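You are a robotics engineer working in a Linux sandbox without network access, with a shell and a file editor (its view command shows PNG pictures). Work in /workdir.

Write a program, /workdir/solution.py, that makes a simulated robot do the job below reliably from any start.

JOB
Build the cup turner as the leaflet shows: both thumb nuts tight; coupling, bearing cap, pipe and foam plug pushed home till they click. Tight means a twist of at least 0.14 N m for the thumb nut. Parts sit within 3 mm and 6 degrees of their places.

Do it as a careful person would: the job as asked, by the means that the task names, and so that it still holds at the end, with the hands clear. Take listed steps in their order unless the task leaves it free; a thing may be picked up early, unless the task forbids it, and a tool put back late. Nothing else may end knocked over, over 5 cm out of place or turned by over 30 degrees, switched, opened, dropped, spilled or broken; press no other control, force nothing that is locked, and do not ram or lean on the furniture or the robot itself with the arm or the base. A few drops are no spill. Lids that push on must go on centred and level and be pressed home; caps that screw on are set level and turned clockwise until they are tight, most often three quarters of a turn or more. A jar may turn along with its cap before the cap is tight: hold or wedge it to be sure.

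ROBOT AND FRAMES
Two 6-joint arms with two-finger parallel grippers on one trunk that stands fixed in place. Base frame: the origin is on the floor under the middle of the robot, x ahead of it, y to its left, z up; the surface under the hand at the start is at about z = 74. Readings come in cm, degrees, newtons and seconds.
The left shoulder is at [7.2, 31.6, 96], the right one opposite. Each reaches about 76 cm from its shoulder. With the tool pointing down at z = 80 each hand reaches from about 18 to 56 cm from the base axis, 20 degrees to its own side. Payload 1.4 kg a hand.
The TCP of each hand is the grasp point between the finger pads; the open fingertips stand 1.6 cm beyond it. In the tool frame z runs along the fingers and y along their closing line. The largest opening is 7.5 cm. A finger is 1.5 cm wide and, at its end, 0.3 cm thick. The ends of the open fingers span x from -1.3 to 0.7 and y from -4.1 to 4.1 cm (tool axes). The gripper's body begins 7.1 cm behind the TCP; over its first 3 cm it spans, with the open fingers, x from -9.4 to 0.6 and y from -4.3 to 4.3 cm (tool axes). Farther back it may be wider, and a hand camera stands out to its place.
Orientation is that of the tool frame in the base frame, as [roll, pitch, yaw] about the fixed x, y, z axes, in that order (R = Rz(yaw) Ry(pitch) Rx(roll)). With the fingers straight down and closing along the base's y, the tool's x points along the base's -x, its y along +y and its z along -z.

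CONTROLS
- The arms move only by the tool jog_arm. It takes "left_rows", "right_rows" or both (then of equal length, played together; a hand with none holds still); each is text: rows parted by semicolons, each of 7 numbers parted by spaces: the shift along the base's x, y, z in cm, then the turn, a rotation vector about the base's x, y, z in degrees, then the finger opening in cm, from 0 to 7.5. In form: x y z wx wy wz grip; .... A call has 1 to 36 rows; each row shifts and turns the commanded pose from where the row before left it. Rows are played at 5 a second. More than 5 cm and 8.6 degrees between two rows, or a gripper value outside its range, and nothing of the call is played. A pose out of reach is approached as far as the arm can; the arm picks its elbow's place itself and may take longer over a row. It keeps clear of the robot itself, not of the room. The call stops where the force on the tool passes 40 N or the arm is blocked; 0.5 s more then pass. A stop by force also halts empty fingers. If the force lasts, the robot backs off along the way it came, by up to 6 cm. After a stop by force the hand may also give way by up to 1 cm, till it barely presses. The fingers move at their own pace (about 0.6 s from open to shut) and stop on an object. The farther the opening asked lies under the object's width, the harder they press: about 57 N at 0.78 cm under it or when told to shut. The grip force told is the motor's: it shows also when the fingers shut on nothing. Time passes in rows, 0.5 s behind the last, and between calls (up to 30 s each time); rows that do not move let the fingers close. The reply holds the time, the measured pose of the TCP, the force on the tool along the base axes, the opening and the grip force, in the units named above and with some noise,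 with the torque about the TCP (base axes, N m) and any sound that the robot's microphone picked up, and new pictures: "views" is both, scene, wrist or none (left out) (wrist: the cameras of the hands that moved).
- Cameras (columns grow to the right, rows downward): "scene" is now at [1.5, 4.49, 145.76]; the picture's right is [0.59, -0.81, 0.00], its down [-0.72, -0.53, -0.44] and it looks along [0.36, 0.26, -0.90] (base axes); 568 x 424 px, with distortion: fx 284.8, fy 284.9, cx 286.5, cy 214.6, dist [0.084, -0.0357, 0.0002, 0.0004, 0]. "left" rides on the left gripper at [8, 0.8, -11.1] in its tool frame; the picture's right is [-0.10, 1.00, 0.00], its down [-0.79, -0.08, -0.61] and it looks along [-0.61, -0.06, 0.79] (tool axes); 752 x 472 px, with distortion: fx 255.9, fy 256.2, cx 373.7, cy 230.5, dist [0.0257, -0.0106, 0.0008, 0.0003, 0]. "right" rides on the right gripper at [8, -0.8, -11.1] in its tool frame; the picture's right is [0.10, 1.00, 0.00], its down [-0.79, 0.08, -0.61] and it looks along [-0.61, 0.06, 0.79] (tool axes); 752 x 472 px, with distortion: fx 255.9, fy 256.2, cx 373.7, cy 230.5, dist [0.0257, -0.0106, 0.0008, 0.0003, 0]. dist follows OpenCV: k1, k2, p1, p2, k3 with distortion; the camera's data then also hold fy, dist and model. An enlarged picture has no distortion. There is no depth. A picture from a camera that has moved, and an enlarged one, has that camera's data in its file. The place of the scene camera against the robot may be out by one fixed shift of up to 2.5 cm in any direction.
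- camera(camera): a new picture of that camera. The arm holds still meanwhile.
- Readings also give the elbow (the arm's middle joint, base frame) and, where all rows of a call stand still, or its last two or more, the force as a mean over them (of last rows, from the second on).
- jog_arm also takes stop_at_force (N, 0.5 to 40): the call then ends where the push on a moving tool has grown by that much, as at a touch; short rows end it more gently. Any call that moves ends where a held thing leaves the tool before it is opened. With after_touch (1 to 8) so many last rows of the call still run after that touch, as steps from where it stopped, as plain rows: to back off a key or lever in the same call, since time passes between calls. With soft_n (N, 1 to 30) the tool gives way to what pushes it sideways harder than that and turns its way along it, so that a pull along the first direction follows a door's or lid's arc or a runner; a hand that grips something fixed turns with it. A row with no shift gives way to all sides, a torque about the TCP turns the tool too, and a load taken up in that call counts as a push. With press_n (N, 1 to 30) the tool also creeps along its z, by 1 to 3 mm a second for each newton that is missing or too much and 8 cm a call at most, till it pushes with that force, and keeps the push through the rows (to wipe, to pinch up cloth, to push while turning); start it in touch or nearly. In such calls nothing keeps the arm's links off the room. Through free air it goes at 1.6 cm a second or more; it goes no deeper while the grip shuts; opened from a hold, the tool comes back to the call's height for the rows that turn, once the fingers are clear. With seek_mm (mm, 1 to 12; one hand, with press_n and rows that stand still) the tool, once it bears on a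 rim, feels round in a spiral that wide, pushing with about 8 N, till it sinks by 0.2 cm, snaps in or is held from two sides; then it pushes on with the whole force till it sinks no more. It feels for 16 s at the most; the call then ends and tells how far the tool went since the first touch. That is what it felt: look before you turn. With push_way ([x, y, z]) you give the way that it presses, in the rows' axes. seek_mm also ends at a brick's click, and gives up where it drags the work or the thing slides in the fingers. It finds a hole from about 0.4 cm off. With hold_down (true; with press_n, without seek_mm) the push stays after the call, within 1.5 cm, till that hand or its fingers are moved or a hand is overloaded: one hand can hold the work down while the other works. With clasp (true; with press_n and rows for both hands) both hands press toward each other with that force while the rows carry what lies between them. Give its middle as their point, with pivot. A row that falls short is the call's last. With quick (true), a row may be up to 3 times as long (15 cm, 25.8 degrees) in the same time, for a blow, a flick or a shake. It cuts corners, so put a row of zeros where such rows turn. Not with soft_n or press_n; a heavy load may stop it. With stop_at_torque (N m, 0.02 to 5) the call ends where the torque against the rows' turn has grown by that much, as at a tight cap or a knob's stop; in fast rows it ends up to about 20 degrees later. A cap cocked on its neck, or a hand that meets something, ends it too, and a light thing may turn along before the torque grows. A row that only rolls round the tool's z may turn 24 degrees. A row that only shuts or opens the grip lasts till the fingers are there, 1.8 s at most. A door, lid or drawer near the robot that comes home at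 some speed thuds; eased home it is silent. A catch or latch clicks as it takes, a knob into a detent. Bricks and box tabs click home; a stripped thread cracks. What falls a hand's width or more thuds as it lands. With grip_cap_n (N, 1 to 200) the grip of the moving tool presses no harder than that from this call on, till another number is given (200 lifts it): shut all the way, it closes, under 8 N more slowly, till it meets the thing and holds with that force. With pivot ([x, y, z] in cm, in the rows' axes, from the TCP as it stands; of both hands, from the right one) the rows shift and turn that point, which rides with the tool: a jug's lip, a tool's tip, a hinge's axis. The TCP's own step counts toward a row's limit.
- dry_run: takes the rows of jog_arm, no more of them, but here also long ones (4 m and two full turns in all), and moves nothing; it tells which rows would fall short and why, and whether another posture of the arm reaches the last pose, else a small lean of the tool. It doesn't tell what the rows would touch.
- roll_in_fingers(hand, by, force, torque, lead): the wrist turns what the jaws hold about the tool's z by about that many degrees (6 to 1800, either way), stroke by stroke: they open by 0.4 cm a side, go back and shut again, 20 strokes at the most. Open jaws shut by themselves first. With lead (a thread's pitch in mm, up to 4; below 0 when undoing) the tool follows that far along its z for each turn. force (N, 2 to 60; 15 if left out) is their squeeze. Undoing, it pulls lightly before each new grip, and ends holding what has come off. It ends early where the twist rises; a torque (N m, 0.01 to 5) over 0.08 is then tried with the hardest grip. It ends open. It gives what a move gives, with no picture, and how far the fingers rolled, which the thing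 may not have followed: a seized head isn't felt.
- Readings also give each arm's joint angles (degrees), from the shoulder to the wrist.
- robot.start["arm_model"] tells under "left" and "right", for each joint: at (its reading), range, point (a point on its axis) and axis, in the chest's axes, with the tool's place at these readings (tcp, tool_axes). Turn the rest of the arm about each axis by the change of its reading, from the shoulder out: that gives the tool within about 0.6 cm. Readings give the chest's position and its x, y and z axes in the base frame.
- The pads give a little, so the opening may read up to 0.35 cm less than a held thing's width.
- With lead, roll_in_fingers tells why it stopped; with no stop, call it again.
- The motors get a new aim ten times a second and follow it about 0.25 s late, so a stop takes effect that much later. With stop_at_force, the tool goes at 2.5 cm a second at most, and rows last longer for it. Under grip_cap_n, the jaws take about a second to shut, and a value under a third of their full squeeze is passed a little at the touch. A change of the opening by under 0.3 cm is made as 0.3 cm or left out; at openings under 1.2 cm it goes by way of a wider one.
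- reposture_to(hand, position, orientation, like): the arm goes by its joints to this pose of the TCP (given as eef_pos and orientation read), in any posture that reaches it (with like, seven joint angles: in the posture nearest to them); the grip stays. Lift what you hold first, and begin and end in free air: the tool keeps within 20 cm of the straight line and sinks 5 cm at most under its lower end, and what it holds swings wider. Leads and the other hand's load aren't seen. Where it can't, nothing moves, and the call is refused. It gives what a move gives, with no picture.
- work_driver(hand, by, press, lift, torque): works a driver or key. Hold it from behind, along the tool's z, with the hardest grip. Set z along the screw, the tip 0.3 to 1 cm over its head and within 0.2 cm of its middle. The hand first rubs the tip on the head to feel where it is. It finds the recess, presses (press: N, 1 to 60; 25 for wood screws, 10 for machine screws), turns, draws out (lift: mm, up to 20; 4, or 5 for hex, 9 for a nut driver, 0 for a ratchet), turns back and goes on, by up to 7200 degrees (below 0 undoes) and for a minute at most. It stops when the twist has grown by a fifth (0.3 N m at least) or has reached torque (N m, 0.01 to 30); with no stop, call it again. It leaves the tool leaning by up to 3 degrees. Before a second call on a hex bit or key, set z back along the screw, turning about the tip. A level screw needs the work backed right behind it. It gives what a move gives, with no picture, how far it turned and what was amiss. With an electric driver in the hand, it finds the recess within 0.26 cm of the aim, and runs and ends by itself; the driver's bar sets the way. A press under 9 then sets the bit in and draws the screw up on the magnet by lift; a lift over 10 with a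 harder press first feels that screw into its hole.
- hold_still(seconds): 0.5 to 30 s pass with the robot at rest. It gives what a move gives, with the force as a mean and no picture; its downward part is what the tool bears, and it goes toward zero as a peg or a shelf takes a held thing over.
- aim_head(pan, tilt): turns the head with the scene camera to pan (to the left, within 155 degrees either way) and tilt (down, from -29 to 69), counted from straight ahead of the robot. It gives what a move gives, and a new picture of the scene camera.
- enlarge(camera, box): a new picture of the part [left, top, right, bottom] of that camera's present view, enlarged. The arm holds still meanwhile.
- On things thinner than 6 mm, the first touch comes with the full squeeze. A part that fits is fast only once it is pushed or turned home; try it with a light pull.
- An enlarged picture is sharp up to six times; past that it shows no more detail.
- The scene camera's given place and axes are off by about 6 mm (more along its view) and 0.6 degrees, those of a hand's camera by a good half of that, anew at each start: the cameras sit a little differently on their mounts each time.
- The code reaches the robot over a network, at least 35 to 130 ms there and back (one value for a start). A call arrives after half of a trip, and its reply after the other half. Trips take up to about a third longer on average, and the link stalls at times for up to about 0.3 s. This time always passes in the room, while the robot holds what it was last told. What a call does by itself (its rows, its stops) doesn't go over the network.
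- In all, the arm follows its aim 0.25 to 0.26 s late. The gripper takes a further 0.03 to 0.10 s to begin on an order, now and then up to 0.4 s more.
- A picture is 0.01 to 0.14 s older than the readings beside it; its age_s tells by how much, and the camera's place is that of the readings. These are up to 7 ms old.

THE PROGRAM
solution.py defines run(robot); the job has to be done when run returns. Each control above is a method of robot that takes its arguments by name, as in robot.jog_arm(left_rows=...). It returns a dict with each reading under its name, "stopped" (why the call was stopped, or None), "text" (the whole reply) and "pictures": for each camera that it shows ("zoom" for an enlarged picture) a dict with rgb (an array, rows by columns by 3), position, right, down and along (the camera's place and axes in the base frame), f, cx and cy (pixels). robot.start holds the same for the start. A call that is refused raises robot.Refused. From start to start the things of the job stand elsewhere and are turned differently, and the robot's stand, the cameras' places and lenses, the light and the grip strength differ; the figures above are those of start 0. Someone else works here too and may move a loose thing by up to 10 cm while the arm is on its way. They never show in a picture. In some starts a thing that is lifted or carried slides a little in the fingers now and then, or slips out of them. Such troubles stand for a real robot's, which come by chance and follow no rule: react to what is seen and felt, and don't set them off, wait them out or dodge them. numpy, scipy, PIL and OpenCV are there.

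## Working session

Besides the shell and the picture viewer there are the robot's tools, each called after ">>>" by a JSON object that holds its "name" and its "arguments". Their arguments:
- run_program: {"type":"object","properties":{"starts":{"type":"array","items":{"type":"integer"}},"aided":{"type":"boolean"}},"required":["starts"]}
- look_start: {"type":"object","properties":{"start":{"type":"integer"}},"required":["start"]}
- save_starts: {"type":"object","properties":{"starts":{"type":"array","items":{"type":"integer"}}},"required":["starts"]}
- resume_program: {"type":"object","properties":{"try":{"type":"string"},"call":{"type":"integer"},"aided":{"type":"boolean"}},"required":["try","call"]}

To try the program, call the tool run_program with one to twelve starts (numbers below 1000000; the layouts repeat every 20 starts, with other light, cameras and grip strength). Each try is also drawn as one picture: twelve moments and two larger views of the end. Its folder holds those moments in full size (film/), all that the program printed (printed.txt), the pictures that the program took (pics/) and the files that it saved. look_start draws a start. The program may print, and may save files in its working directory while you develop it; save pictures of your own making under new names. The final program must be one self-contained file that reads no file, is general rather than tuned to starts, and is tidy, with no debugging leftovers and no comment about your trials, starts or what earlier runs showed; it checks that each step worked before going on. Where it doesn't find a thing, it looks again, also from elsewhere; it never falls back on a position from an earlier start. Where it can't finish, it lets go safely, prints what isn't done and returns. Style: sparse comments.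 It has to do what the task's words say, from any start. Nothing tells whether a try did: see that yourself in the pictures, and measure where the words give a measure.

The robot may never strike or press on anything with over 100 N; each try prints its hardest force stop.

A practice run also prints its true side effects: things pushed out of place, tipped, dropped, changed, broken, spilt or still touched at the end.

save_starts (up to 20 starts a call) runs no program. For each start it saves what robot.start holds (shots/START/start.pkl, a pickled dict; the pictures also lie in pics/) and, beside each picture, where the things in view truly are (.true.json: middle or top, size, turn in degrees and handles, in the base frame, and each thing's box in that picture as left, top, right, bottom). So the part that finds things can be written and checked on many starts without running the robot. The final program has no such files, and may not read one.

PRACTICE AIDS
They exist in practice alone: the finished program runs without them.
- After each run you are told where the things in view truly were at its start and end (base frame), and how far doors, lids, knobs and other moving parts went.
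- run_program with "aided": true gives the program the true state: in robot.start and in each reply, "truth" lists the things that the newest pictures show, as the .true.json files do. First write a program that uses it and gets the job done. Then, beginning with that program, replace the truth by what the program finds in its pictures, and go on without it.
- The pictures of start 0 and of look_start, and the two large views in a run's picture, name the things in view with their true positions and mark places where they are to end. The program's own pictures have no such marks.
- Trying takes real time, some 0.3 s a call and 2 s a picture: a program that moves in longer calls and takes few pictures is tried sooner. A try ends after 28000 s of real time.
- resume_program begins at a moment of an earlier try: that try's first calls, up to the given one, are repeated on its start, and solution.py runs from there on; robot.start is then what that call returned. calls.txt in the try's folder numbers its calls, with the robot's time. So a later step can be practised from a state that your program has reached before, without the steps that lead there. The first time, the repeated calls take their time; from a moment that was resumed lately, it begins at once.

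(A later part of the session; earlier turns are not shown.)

```bash
cd /workdir && wc -l src/*.py && ls dev && cat src/j_hand.py
```

```text
   103 src/a_geom.py
   164 src/b_mesh.py
   192 src/c_parts.py
   329 src/d_vision.py
   199 src/e_arm.py
   224 src/f_scene.py
   137 src/h_move.py
   333 src/hh_find.py
   119 src/i_plan.py
   467 src/j_hand.py
   106 src/k_nut.py
   194 src/l_push.py
   206 src/m_job.py
  2773 total
blk.py
blk2.py
blk3.py
blk4.py
build.py
col.py
d0.py
d1.py
d2.py
d3.py
dims0.py
draw.py
dry.py
e1.py
e2.py
e3.py
e4.py
e5.py
e6.py
e7.py
ed.py
fr.py
fr2.py
fr3.py
h1.py
h2.py
holds.py
hooks.py
lg.sh
lib.py
mont.py
off.py
old_geom.py
old_mesh.py
old_vision.py
p1.py
p2.py
plot.py
rect.py
replay.py
sec.sh
sp.py
sv.py
t1.py
t2.py
t3.py
t4.py
t5.py
t6.py
t7.py
t8.py
t9.py
tries.py
ts.py
vb.py
x_common.py


# ---------------------------------------------------------------- taking and placing

# gates: how far short of its seat a part's tip meets something. proud: how far short it stays under a light push.
# within: how near to that it has to come. force: the most that a push fit is given.
Seat = namedtuple('Seat', 'host at way gates tip scatter proud within force', defaults=[0, 0.2, 0])
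SEATS = {
    'motor upright': Seat('base', (-11.5, 0, 2.1), -Z, [1.5], (0, 0, -1.5), (0.1, 0.1, 0)),
    'pipe upright': Seat('base', (-0.5, 0, 2.1), -Z, [1.5], (0, 0, -1.5), (0.1, 0.1, 0)),
    'drip tray': Seat('base', (8.49, 0, 2.6), -Z, [0.4], (0, 0, -0.9), (0.12, 0.12, 0), 0, 0.13),
    'motor': Seat('motor upright', (0.02, 0, 7.5), -Z, [3.4], (0, 0, 0), (0.12, 0.05, 0)),
    'clamp bar': Seat('motor upright', (0, 0, 10.5), -Z, [2.15], (0, 0, -0.6), (0.1, 0.1, 0)),
    'first nut': Seat('motor upright', (0, 3.7, 11.75), -Z, [0.96], (0, 0, -0.65), (0.1, 0.1, 0), 0.62, 0.11),
    'second nut': Seat('motor upright', (0, -3.7, 11.75), -Z, [0.96], (0, 0, -0.65), (0.1, 0.1, 0), 0.62, 0.11),
    'coupling': Seat('motor', (3.35, 0, 0), -X, [1.25], (-1.8, 0, 0), (0, 0.15, 0.15), 0.93, 0.2, 10),
    'bush': Seat('pipe upright', (0, 0, 7.5), -Z, [2.35], (0, 0, 0), (0.1, 0.02, 0)),
    'bearing cap': Seat('pipe upright', (0, 0, 9.7), -Z, [1.0], (0, 0, 0), (0.1, 0.12, 0), 0.13, 0.3, 23),
    'pipe': Seat('coupling', (10, 0, 0), -X, [8.55, 1.8], (-10, 0, 0), (0, 0.2, 0.2), 0.9, 0.45, 20),
    'foam plug': Seat('pipe', (8.8, 0, 0), -X, [3.4], (-2.2, 0, 0), (0, 0.2, 0.2), 0.5, 1.0, 16),
}
LEAN = 4.2  # degrees by which the motor upright gives way in its slot
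MARGINS = 1.1, 0.5  # between an open finger and the part
Way = namedtuple('Way', 'cost arm pick meeting place opening', defaults=[None] * 5)


class Planner(Finder):
    def __init__(self, robot):
        super().__init__(robot)
        self.whim = 0
        for shape in {thing.shape for thing in self.things.values()}:
            own, kept = Solids(shape.blocks), []
            for grip in shape.grips:
                hand = self.left.hand_balls(grip.width + 0.8)
                hand[hand[:, 2] < -3, 3] += 0.1
                if own.clearance(moved(grip.T, hand)) > 0.15:
                    kept.append(grip)
            shape.grips = kept

    def seat(self, thing):
        """The pose that a part is to have, and the direction in which it goes there."""
        seat = SEATS[thing.name]
        host = self.things[seat.host].T
        if thing.name == 'pipe':
            host = pose(host[:3, 3], between(host[:3, 0], self.things['bush'].T[:3, 3] - host[:3, 3]) @ host[:3, :3])
        return host @ pose(seat.at), host[:3, :3] @ seat.way

    def way_out(self, thing):
        """The shift that frees a part from where it is."""
        return -self.seat(thing)[1] * (SEATS[thing.name].gates[0] + 2) if thing.fitted else 4 * Z

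    def picks(self, arm, thing, shift=(0, 0, 0)):
        """The grips with which an arm holds a part, or can pick it up where it is or that far off."""
        if isinstance(thing.parent, Arm):
            return [Grip(inv(thing.local), arm.width)] * (thing is arm.held)
        twins, room = thing.twins, self.room(arm, (thing, self.other(arm)))
        station = Station(arm, thing.shape.grips, shifted(thing.T, shift) @ twins, self.way_out(thing), room, MARGINS)
        return [grip._replace(T=twins[t] @ grip.T, cost=grip.cost + self.whim * self.belief.random.random())
                for t, grip in station.offers()]

    @contextlib.contextmanager
    def foreseen(self, thing):
        """Pictures the parts that come before this one as fitted."""
        parts = [self.things[name] for name in itertools.takewhile(thing.name.__ne__, SEATS)]
        saved = [(part.parent, part.local, part.known) for part in parts]
        for part in parts:
            part.parent, part.local, part.known = self.things[SEATS[part.name].host], pose(SEATS[part.name].at), True
        try:
            yield
        finally:
            for part, state in zip(parts, saved):
                part.parent, part.local, part.known = state

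    def handy(self, thing, shift=(0, 0, 0)):
        """Whether a part, where it is or that far off, can be picked up when its turn comes."""
        with self.foreseen(thing):
            return any(len(self.picks(arm, thing, shift)) > 1 for arm in self.arms)

    def target(self, arm, thing, grips):
        (T, way), seat, room = self.seat(thing), SEATS[thing.name], self.room(arm, (thing, self.other(arm)))
        push = 16 * way if seat.force else None
        return Station(arm, grips, T @ thing.twins, -way * (seat.gates[0] + 2), room, (0.45,), push)

    def free_spots(self, thing):
        """Points on the table or a board with room for the thing."""
        size, found = thing.shape.mesh.radius + 1.5, []
        places = [b for board in self.boards() if board.kit for name, at in board.kit[0].items()
                  for b in carried(self.things[name].shape.blocks, board.T @ board.kit[1] @ pose(at))]
        for support in [self.table] + self.boards():
            spots = np.insert(PLAN[::8, ::8].reshape(-1, 2), 2, self.top_of(support) + 0.5, 1)
            free = Solids(self.clutter((thing, support)) + places).distances(spots).min(0) > size + 1
            if support is self.table:
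                free &= spots[:, 0] > self.front() + size + 2
            else:
                free &= (np.abs(apply(inv(support.T), spots)) < support.shape.mesh.corners.max(0) - size)[:, :2].all(1)
            found += list(spots[free & (spots[:, 0] > 24)] - 0.5 * Z)
        return found

    def shelf(self, thing, fitters, anyhow=False):
        """An outlet of places where a part may be put down, each with the cost of going on from there."""
        def remoteness(spot):
            return sum(max(norm((spot - a.shoulder)[:2]) - 44, 0) for a in self.arms) + abs(spot[0] - 36) / 4

        def outlet(arm, _, grips):
            station = Station(arm, grips, (places[:, None] @ thing.twins).reshape(-1, 4, 4), 4 * Z, rooms[arm], (0.45,))
            station.rough += np.repeat(onward, len(thing.twins))
            return station

        shape, spots = thing.shape, []
        for spot in sorted(self.free_spots(thing), key=remoteness):
            if len(spots) < 6 and all(norm(spot - other) > 5 for other in spots):
                spots.append(spot)
        yaws = about(2, np.arange(0, 180 if len(thing.twins) <= 4 else 1, 30))
        lies = [shifted(T, height * Z) for T in shape.stands for height in (0.4, 1.1)] if anyhow else shape.stands[:1]
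        places = np.reshape([shifted(yaw @ T, spot) for T in lies for spot in spots for yaw in yaws], (-1, 4, 4))
        rooms = {arm: self.room(arm, (thing, self.other(arm))) for arm in self.arms}
        onward = np.full(len(places), 25.0)
        with self.foreseen(thing):
            for arm in fitters:
                target = self.target(arm, thing, shape.grips)
                wanted = [grip for _, grip in target.offers()]
                stations = [Station(arm, wanted, T @ thing.twins, 4 * Z, target.room, MARGINS) for T in places]
                onward = np.minimum(onward, [station.cheapest()[2].cost for station in stations])
        return outlet

    def way(self, thing, picks, outlet, arms):
        """The cheapest way to bring a part to an outlet with one of the arms, straight or from hand to hand."""
        ways = []
        for arm in arms:
            station = outlet(arm, thing, picks[arm])
            g, t, grip = station.cheapest()
            if g is not None:
                ways.append(Way(grip.cost, arm, picks[arm][g], None, station.places[t], grip.opening))
        if all(way.cost > 18 for way in ways):
            rooms = {arm: self.room(arm, (thing, self.other(arm))) for arm in self.arms}
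            for taker, giver in zip(arms, map(self.other, arms)):
                takes = [grip for _, grip in outlet(taker, thing, thing.shape.grips).offers()] if picks[giver] else []
                found = meeting(thing.twins, giver, picks[giver], taker, takes, rooms, self.table.T[2, 3])
                if found.T is not None:
                    ways.append(Way(found.cost + 3, giver, found.given, found))
        say('ways', thing.name, outlet.__name__, [len(p) for p in picks.values()], [(w.cost, w.arm.side, bool(w.meeting)) for w in ways])
        return min(ways, key=lambda way: way.cost, default=None)

    def sweep(self, thing, way, length):
        """The arm, its first pose and its opening for pushing a part that far along the table, if there is room."""
        own, floor = Solids(carried(thing.shape.blocks, thing.T)), self.top_of(thing.parent) + 0.35
        fork = min(0.5 * np.ptp(thing.corners() @ np.cross(Z, way)), 4)
        rooms = {arm: self.room(arm, (thing, self.other(arm))) for arm in self.arms}
        shifts = np.array([k * (length + 0.7) * way + h * Z for k in np.linspace(0, 1, 5) for h in (0, 4)])
        for opening, side, lean, flip, arm in itertools.product((fork, 0), (0, -12, 12), (0, -15, 15, -30, 30, -45, 45),
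                                                                HALF_TURN, self.arms):
            R = rot(heading(way) * Z) @ rot(side * X) @ rot((180 + lean) * Y)
            hand, T = arm.hand_balls(opening), pose(thing.middle(), R) @ flip @ pose(-TIP * Z)
            T[2, 3] += floor - moved(T, hand[hand[:, 2] > 0])[:, 2].min()
            while own.clearance(moved(T, hand)) < 0.6:
                T = shifted(T, -0.2 * way)
            poses = shifted(np.tile(T, (len(shifts), 1, 1)), shifts)
            if arm.ease(poses).min() > 4 and all(self.clearance(arm, rooms[arm], q, hand) > 0.25
                                                 for q in arm.readings_for(poses)):
                return arm, T, opening

    def sweeps(self, thing):
        """Pushes that keep a part on what it lies on; first those that are sure to bring it within grip."""
        support, axis = thing.parent, thing.T[:3, 2]
        clutter, body = Solids(self.clutter((thing, support))), moved(thing.T, thing.shape.balls)
        ways = about(2, heading(support.T[:3, 0]) + 15 * self.belief.random.permutation(24))[:, :3, 0]
        least, rolls = min(clutter.clearance(body) - 0.15, 0.3), 'nut' in thing.name and abs(axis[2]) < 0.3
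        for (sure, length), way in itertools.product(((1, 4), (1, 7), (1, 10), (0, 3)), ways):
            goal = thing.middle() + length * way
            if (self.under(thing, goal, 1.5 * (support is not self.table)) == [support]
                    and goal[0] > min(self.front() + 2, thing.middle()[0]) and (not rolls or abs(way @ axis) > 0.8)
                    and all(clutter.clearance(moved(pose(k * way), body)) > least for k in range(1, length + 1))
                    and (not sure or self.handy(thing, length * way))):
                found = self.sweep(thing, way, length)
                if found:
                    yield *found, length * way


class Handler(Planner):
    def leave(self, arm):
        """Backs out of a tight place."""
        shift, arm.exit = arm.exit, None
        if shift is not None:
            self.slide(arm, shifted(arm.T, shift), 0.8)

    def take(self, arm, thing, grip):
        """Closes the fingers on a thing."""
        self.travel(arm, thing.T @ grip.T @ BACK_OFF, grip.opening)
        self.expect(thing, self.picture(arm.side))
        arm.exit = -4.5 * arm.T[:3, 2]
        self.slide(arm, thing.T @ grip.T @ pose((0, 0, -1.5)))
        point = (thing.T @ grip.T)[:3, 3]
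        self.expect(thing, self.picture(arm.side, np.clip(thing.corners(), point - 6, point + 6), 2.0), 0.1)
        self.slide(arm, thing.T @ grip.T @ pose((0, 0, -0.3)), 0.5)
        if thing.name == 'base':
            self.settle(arm, thing.T @ grip.T @ pose((0, 0, -0.6)), 0.13)
            self.feed(arm, thing.T @ grip.T, -3 * Z)
        else:
            self.settle(arm, thing.T @ grip.T, 0.13)
        soft = thing.name == 'foam plug'
        self.fingers(arm, (grip.width - 1.2) * soft, grip_cap_n=200)
        if soft:
            self.jog({arm: [arm.aim] * 5})
        say('gripped', thing.name, grip.width, arm.opening, gap(thing.T @ grip.T, arm.T))
        if not grip.width - 0.7 - soft < arm.opening < grip.width + 0.3:
            thing.doubtful = not (thing.fitted or isinstance(thing.parent, Arm))
            raise Trouble(f'the fingers missed the {thing.name}')
        self.attach(thing, arm, (1, 0, 1, 0, 1, 0), (0.04, 0.04, 0.04, 0.7, 0.7, 0.7))
        pads = thing.local @ grip.T
        thing.local = pose(pads[:3, 3] * (1, 0, 1), between(pads[:3, 1], Y) @ pads[:3, :3]) @ inv(grip.T)
        arm.held, arm.width, arm.hold, arm.exit, thing.fitted = thing, grip.width, arm.opening, None, False
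        if soft:
            squash = np.diag([1, arm.opening / grip.width, 1])
            thing.item = Item(thing.shape.mesh, thing, pose(R=grip.T[:3, :3] @ squash @ grip.T[:3, :3].T))

    def let_go(self, arm, opening):
        with contextlib.suppress(Trouble):
            self.shake(arm, arm.q[None], 3)
        self.fingers(arm, opening, grip_cap_n=200)
        thing, arm.held, arm.exit = arm.held, None, -4.5 * arm.T[:3, 2]
        thing.item = Item(thing.shape.mesh, thing)

    def weigh_hold(self, arm, own, before):
        """Settles with a second camera whether a part whose edges fit poorly has slid down in the fingers."""
        thing, camera = arm.held, 'scene'
        if not self.in_view(camera, thing.middle(), thing.shape.mesh.radius, 0.4):
            self.witness(arm, thing.middle())
            camera = self.other(arm).side
        pics = [own] + [self.picture(camera, thing.corners(), 3)] * self.in_view(camera, thing.middle(), 2)
        down, start, found = unit(-arm.T[2, :3] * (1, 0, 1)), self.belief.state(), []
        slides = np.arange(0, min(1.2 * thing.shape.mesh.radius, 3.1), 0.6)
        for local in [thing.local] + [shifted(before, slide * down) for slide in slides]:
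            self.belief.restore(start)
            thing.local = local
            self.belief.loosen(thing, thing.play())
            scores = [self.match(pic).get(thing, (0.3, 0))[0] for pic in pics]
            found.append((np.mean(scores) - 0.03 * norm(gap(before, thing.local)[:3]), self.belief.state()))
            say('      weigh', camera, gap(before, thing.local), scores)
        self.belief.restore(max(found, key=lambda entry: entry[0])[1])

    def check_hold(self, arm, *others):
        """Looks how the part sits in the fingers, and tells whether it has stayed as it was."""
        thing, before = arm.held, arm.held.local
        if arm.opening < arm.hold - 0.6:
            raise Trouble(f'the {thing.name} has slipped out')
        pic = self.picture(arm.side)
        if self.refit(thing, pic)[0] < 0.47 or norm(gap(before, thing.local)[:3]) > 0.5:
            self.weigh_hold(arm, pic, before)
        for other in others:
            self.expect(other, pic, 0.05)
        slip = gap(before, thing.local)
        say('hold', slip, arm.opening - arm.hold)
        return norm(slip[:3]) < 0.5 and norm(slip[3:]) < 8

    def feed(self, arm, T, force):
        """Creeps to the pose T, and pushes there with that force."""
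        path = arm.line(T, max(0.2, norm(gap(arm.T, T)[:3]) / 16))
        lead = arm.give(path[-1], arm.T[:3, 3], force)
        self.shake(arm, np.concatenate([path, path[-1] + np.outer((0.35, 0.7, 1), lead)]), 4)

    def pick_up(self, arm, thing, grip):
        self.park(self.other(arm))
        shift = self.way_out(thing)
        lay = thing.parent, thing.T
        self.take(arm, thing, grip)
        start = arm.T
        self.shake(arm, arm.line(shifted(start, 1.2 * unit(shift)), 0.6), 3)
        say('lifted', arm.force, gap(start, arm.T))
        if arm.force @ unit(shift) < -5.5 and not self.whim % 2:
            self.slide(arm, start, 0.6)
            self.let_go(arm, grip.opening)
            self.deposit(thing, *lay, spread(0.2, 2), arm)
            raise Trouble(f'the {thing.name} does not come free')
        self.slide(arm, shifted(start, shift), 0.7)

    def hand_over(self, giver, thing, found):
        taker = self.other(giver)
        self.park(taker)
        self.travel(giver, found.T @ found.given.T)
        if self.check_hold(giver):
            self.take(taker, thing, found.taken)
            giver.held, giver.exit = None, -4.5 * giver.T[:3, 2]
            self.fingers(giver, giver.width + 0.8)
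            self.leave(giver)
            self.park(giver)

    def put_down(self, arm, thing, T, opening):
        support = self.under(thing, T[:3, 3], 0)[0]
        local = inv(support.T) @ T

        def above(height):
            return shifted(support.T @ local, height * Z) @ inv(thing.local)

        self.travel(arm, above(4))
        self.check_hold(arm)
        arm.exit = 4 * Z
        self.slide(arm, above(0.8), 0.7)
        self.feed(arm, above(-0.25), -2 * Z)
        self.let_go(arm, opening)
        fall = apply(support.T @ local, thing.shape.mesh.corners)[:, 2].min() - self.top_of(support)
        self.deposit(thing, support, shifted(support.T @ local, -fall * Z), (0.3, 0.3, 0.04, 0.5, 0.5, 3), arm)
        thing.doubtful = fall > 0.3
        self.leave(arm)
        self.expect(thing, self.picture(arm.side))

    def nudge(self, thing):
        """Pushes a part that no grip gets at to a place where one does."""
        found = not isinstance(thing.parent, Arm) and not thing.fitted and next(self.sweeps(thing), None)
        if not found:
            raise Trouble(f'no grip is found for the {thing.name}')
        arm, T, opening, shift = found
        say('nudge', thing.name, arm.side, shift, T[:3, 2], opening)
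        local = inv(thing.T) @ T
        self.park(self.other(arm))
        self.travel(arm, shifted(T, 4 * Z), opening)
        self.expect(thing, self.picture(arm.side))
        arm.exit = 4 * Z
        self.slide(arm, shifted(thing.T @ local, 0.8 * Z), 0.7)
        self.settle(arm, thing.T @ local, 0.15)
        self.slide(arm, shifted(thing.T @ local, shift + 0.7 * unit(shift)), 0.5)
        self.slide(arm, shifted(arm.T, -unit(shift)), 0.5)
        self.deposit(thing, thing.parent, shifted(thing.T, shift), (0.8, 0.8, 0.1, 1, 1, 10), arm)
        thing.doubtful = True
        self.leave(arm)

    def find_at_seat(self, thing):
        """Looks whether a part that was lost close to its seat has stayed there."""
        (T, way), seat, last = self.seat(thing), SEATS[thing.name], thing.T
        if norm((last - T)[:3, 3]) < seat.gates[0] + 4 and T[2, 3] > self.table.T[2, 3] + 5:
            camera, _ = self.look_at(thing, 24, 50, point=T[:3, 3] + 3 * Z)
            self.register(self.picture(camera))
            pic = self.picture(camera, apply(T, thing.shape.mesh.corners), 2)
            for short in (seat.proud, seat.gates[-1]):
                self.put(thing, self.things[seat.host], shifted(T, -short * way), spread(0.15, 2))
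                score, count = self.refit(thing, pic)
                if score > 0.5 and count > 40 and norm((thing.T - T)[:3, 3]) < short + 0.5:
                    thing.fitted = True
                    return
            self.put(thing, self.table, last, spread(0, 0))
            thing.known = False

    def locate(self, thing):
        if not self.confirm(thing) and thing.parent and thing.name in SEATS:
            with contextlib.suppress(Trouble):
                self.find_at_seat(thing)
        if not thing.known:
            self.search([thing], thing.middle() if thing.parent else None)
        if not thing.known:
            raise Trouble(f'the {thing.name} is not found')

    def advance(self, thing, picks, fitters, way=None):
        """Takes the next step of a way; without one, the part is laid down or pushed for a new grip."""
        way = way or any(picks.values()) and self.way(thing, picks, self.shelf(thing, fitters), self.arms)
        if not way and isinstance(thing.parent, Arm):
            way = self.way(thing, picks, self.shelf(thing, [], True), self.arms)
        if not way:
            self.nudge(thing)
        elif way.arm.held is not thing:
            self.pick_up(way.arm, thing, way.pick)
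        elif way.meeting:
            self.hand_over(way.arm, thing, way.meeting)
        else:
            self.put_down(way.arm, thing, way.place, way.opening)

    def make_way(self, thing):
        """Moves a loose part aside if the work would shut it in."""
        for _ in range(8):
            if not isinstance(thing.parent, Arm) and thing.known and self.handy(thing):
                return
            if thing.known and not thing.doubtful:
                self.advance(thing, {arm: self.picks(arm, thing) for arm in self.arms}, self.arms)
            self.locate(thing)

    def fetch(self, thing, fitters):
        """Brings a part to just before its seat; tells the arm that holds it, and its place and opening there."""
        for _ in range(10):
            self.locate(thing)
            picks = {arm: self.picks(arm, thing) for arm in self.arms}
            way = self.way(thing, picks, self.target, fitters)
            if way and way.arm.held is thing and not way.meeting:
                twin = inv(self.seat(thing)[0]) @ way.place
                self.park(self.other(way.arm))
                self.travel(way.arm, self.offered(thing, twin, SEATS[thing.name].gates[0] + 2))
                if self.check_hold(way.arm, self.things['base']):
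                    return way.arm, twin, way.opening
            else:
                self.advance(thing, picks, fitters, way)
        raise Trouble(f'no grip is found for the {thing.name}')

    def short(self, thing):
        """How far the part's tip is from its seat along the way in."""
        (T, way), tip = self.seat(thing), SEATS[thing.name].tip
        return (apply(T, tip) - apply(thing.T, tip)) @ way

    def offered(self, thing, twin, short, aside=(0, 0, 0)):
        """The tool's pose with the held part that far short of its seat."""
        T, way = self.seat(thing)
        return shifted(T @ pose(aside) @ twin, -way * short) @ inv(thing.local)

    def witness(self, arm, tip):
        """Has the other hand look at a point from across this hand's line of sight."""
        other, sight = self.other(arm), unit(tip - arm.camera.T[:3, 3])
        if other.exit is None and not (self.in_view(other.side, tip, 2) and norm(tip - other.camera.T[:3, 3]) < 36):
            with contextlib.suppress(Trouble):
                self.look_at(arm.held, 22, 60, np.cross(sight, Z), [sight], tip)
                self.register(self.picture(other.side))

    def watch_tip(self, arm, thing, all_eyes):
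        tip = apply(thing.T, SEATS[thing.name].tip)
        own = self.in_view(arm.side, tip, 1)
        self.close_look(arm.side, tip, 3 if own else 30)
        if all_eyes or thing.name == 'bearing cap':
            self.witness(arm, tip)
        if all_eyes or not own:
            for camera in (self.other(arm).side, 'scene'):
                if self.in_view(camera, tip, 2):
                    self.close_look(camera, tip, 5)

    def insert(self, arm, thing, twin):
        """Feeds the held part into its seat with a light push, trying a little to the side where it catches."""
        seat, way = SEATS[thing.name], self.seat(thing)[1]
        bite, give = (0.6, 0) if seat.way[2] else (1.6, 7.5 * LEAN * RAD)

        def reaches(short, within, aside, force):
            self.feed(arm, self.offered(thing, twin, short - 0.15, aside), force * way)
            say('fed', self.short(thing), arm.force, inv(self.seat(thing)[0])[:3, :3] @ (thing.T - self.seat(thing)[0])[:3, 3])
            off = norm(np.cross(apply(thing.T, seat.tip) - apply(self.seat(thing)[0], seat.tip), way))
            return self.short(thing) < short + within and off < (0.8 if give else 1.1) or self.clicked()

        for gate, end in zip(seat.gates, [g + 0.6 for g in seat.gates[1:]] + [seat.proud - give]):
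            within, force = (seat.within, 3) if gate == seat.gates[-1] else (0.9, 0.5)
            arm.exit = -way * (seat.gates[0] + 2 - gate)
            for attempt in range(18):
                a = attempt * 2.4
                aside = np.array([np.cos(a), np.sin(a), np.cos(a)]) * seat.scatter * np.sqrt(attempt / 3)
                if attempt % 6 == 0:
                    self.slide(arm, self.offered(thing, twin, gate + 0.5), 0.6)
                    if attempt:
                        self.check_hold(arm)
                    self.watch_tip(arm, thing, attempt > 0)
                    self.settle(arm, self.offered(thing, twin, gate + 0.3, aside), 0.08, apply(thing.T, seat.tip))
                else:
                    self.shake(arm, arm.line(self.offered(thing, twin, gate + 0.3, aside), 0.4), 5)
                    self.settle(arm, self.offered(thing, twin, gate + 0.3, aside), 0.16, apply(thing.T, seat.tip))
                say('try', attempt, aside, self.short(thing))
                if gate - end > 1.5 * bite:
                    if not reaches(gate - 0.8 * bite, 0.15 * bite, aside, 0.5):
                        continue
                    aside = 0 * aside
                if reaches(end, within, aside, force):
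                    break
            else:
                raise Trouble(f'the {thing.name} does not go in')
        arm.exit = -way * (seat.gates[0] + 2 - end)

    def release(self, arm, thing, opening, short=0.0):
        """Lets go of a part that is in its seat, or that far short of it, and looks whether it stays there."""
        self.let_go(arm, opening)
        T, way = self.seat(thing)
        self.put(thing, self.things[SEATS[thing.name].host], shifted(T, -short * way), spread(0.1, 1.5))
        thing.fitted = True
        self.leave(arm)
        self.expect(thing, self.picture(arm.side))
        miss = gap(shifted(self.seat(thing)[0], -short * way), thing.T)
        say(thing.name, 'sits', miss)
        if norm(miss[:3]) > 0.35 + short / 2 or thing.shape.apart(T, thing.T) > 9:
            raise Trouble(f'the {thing.name} does not sit right')
```

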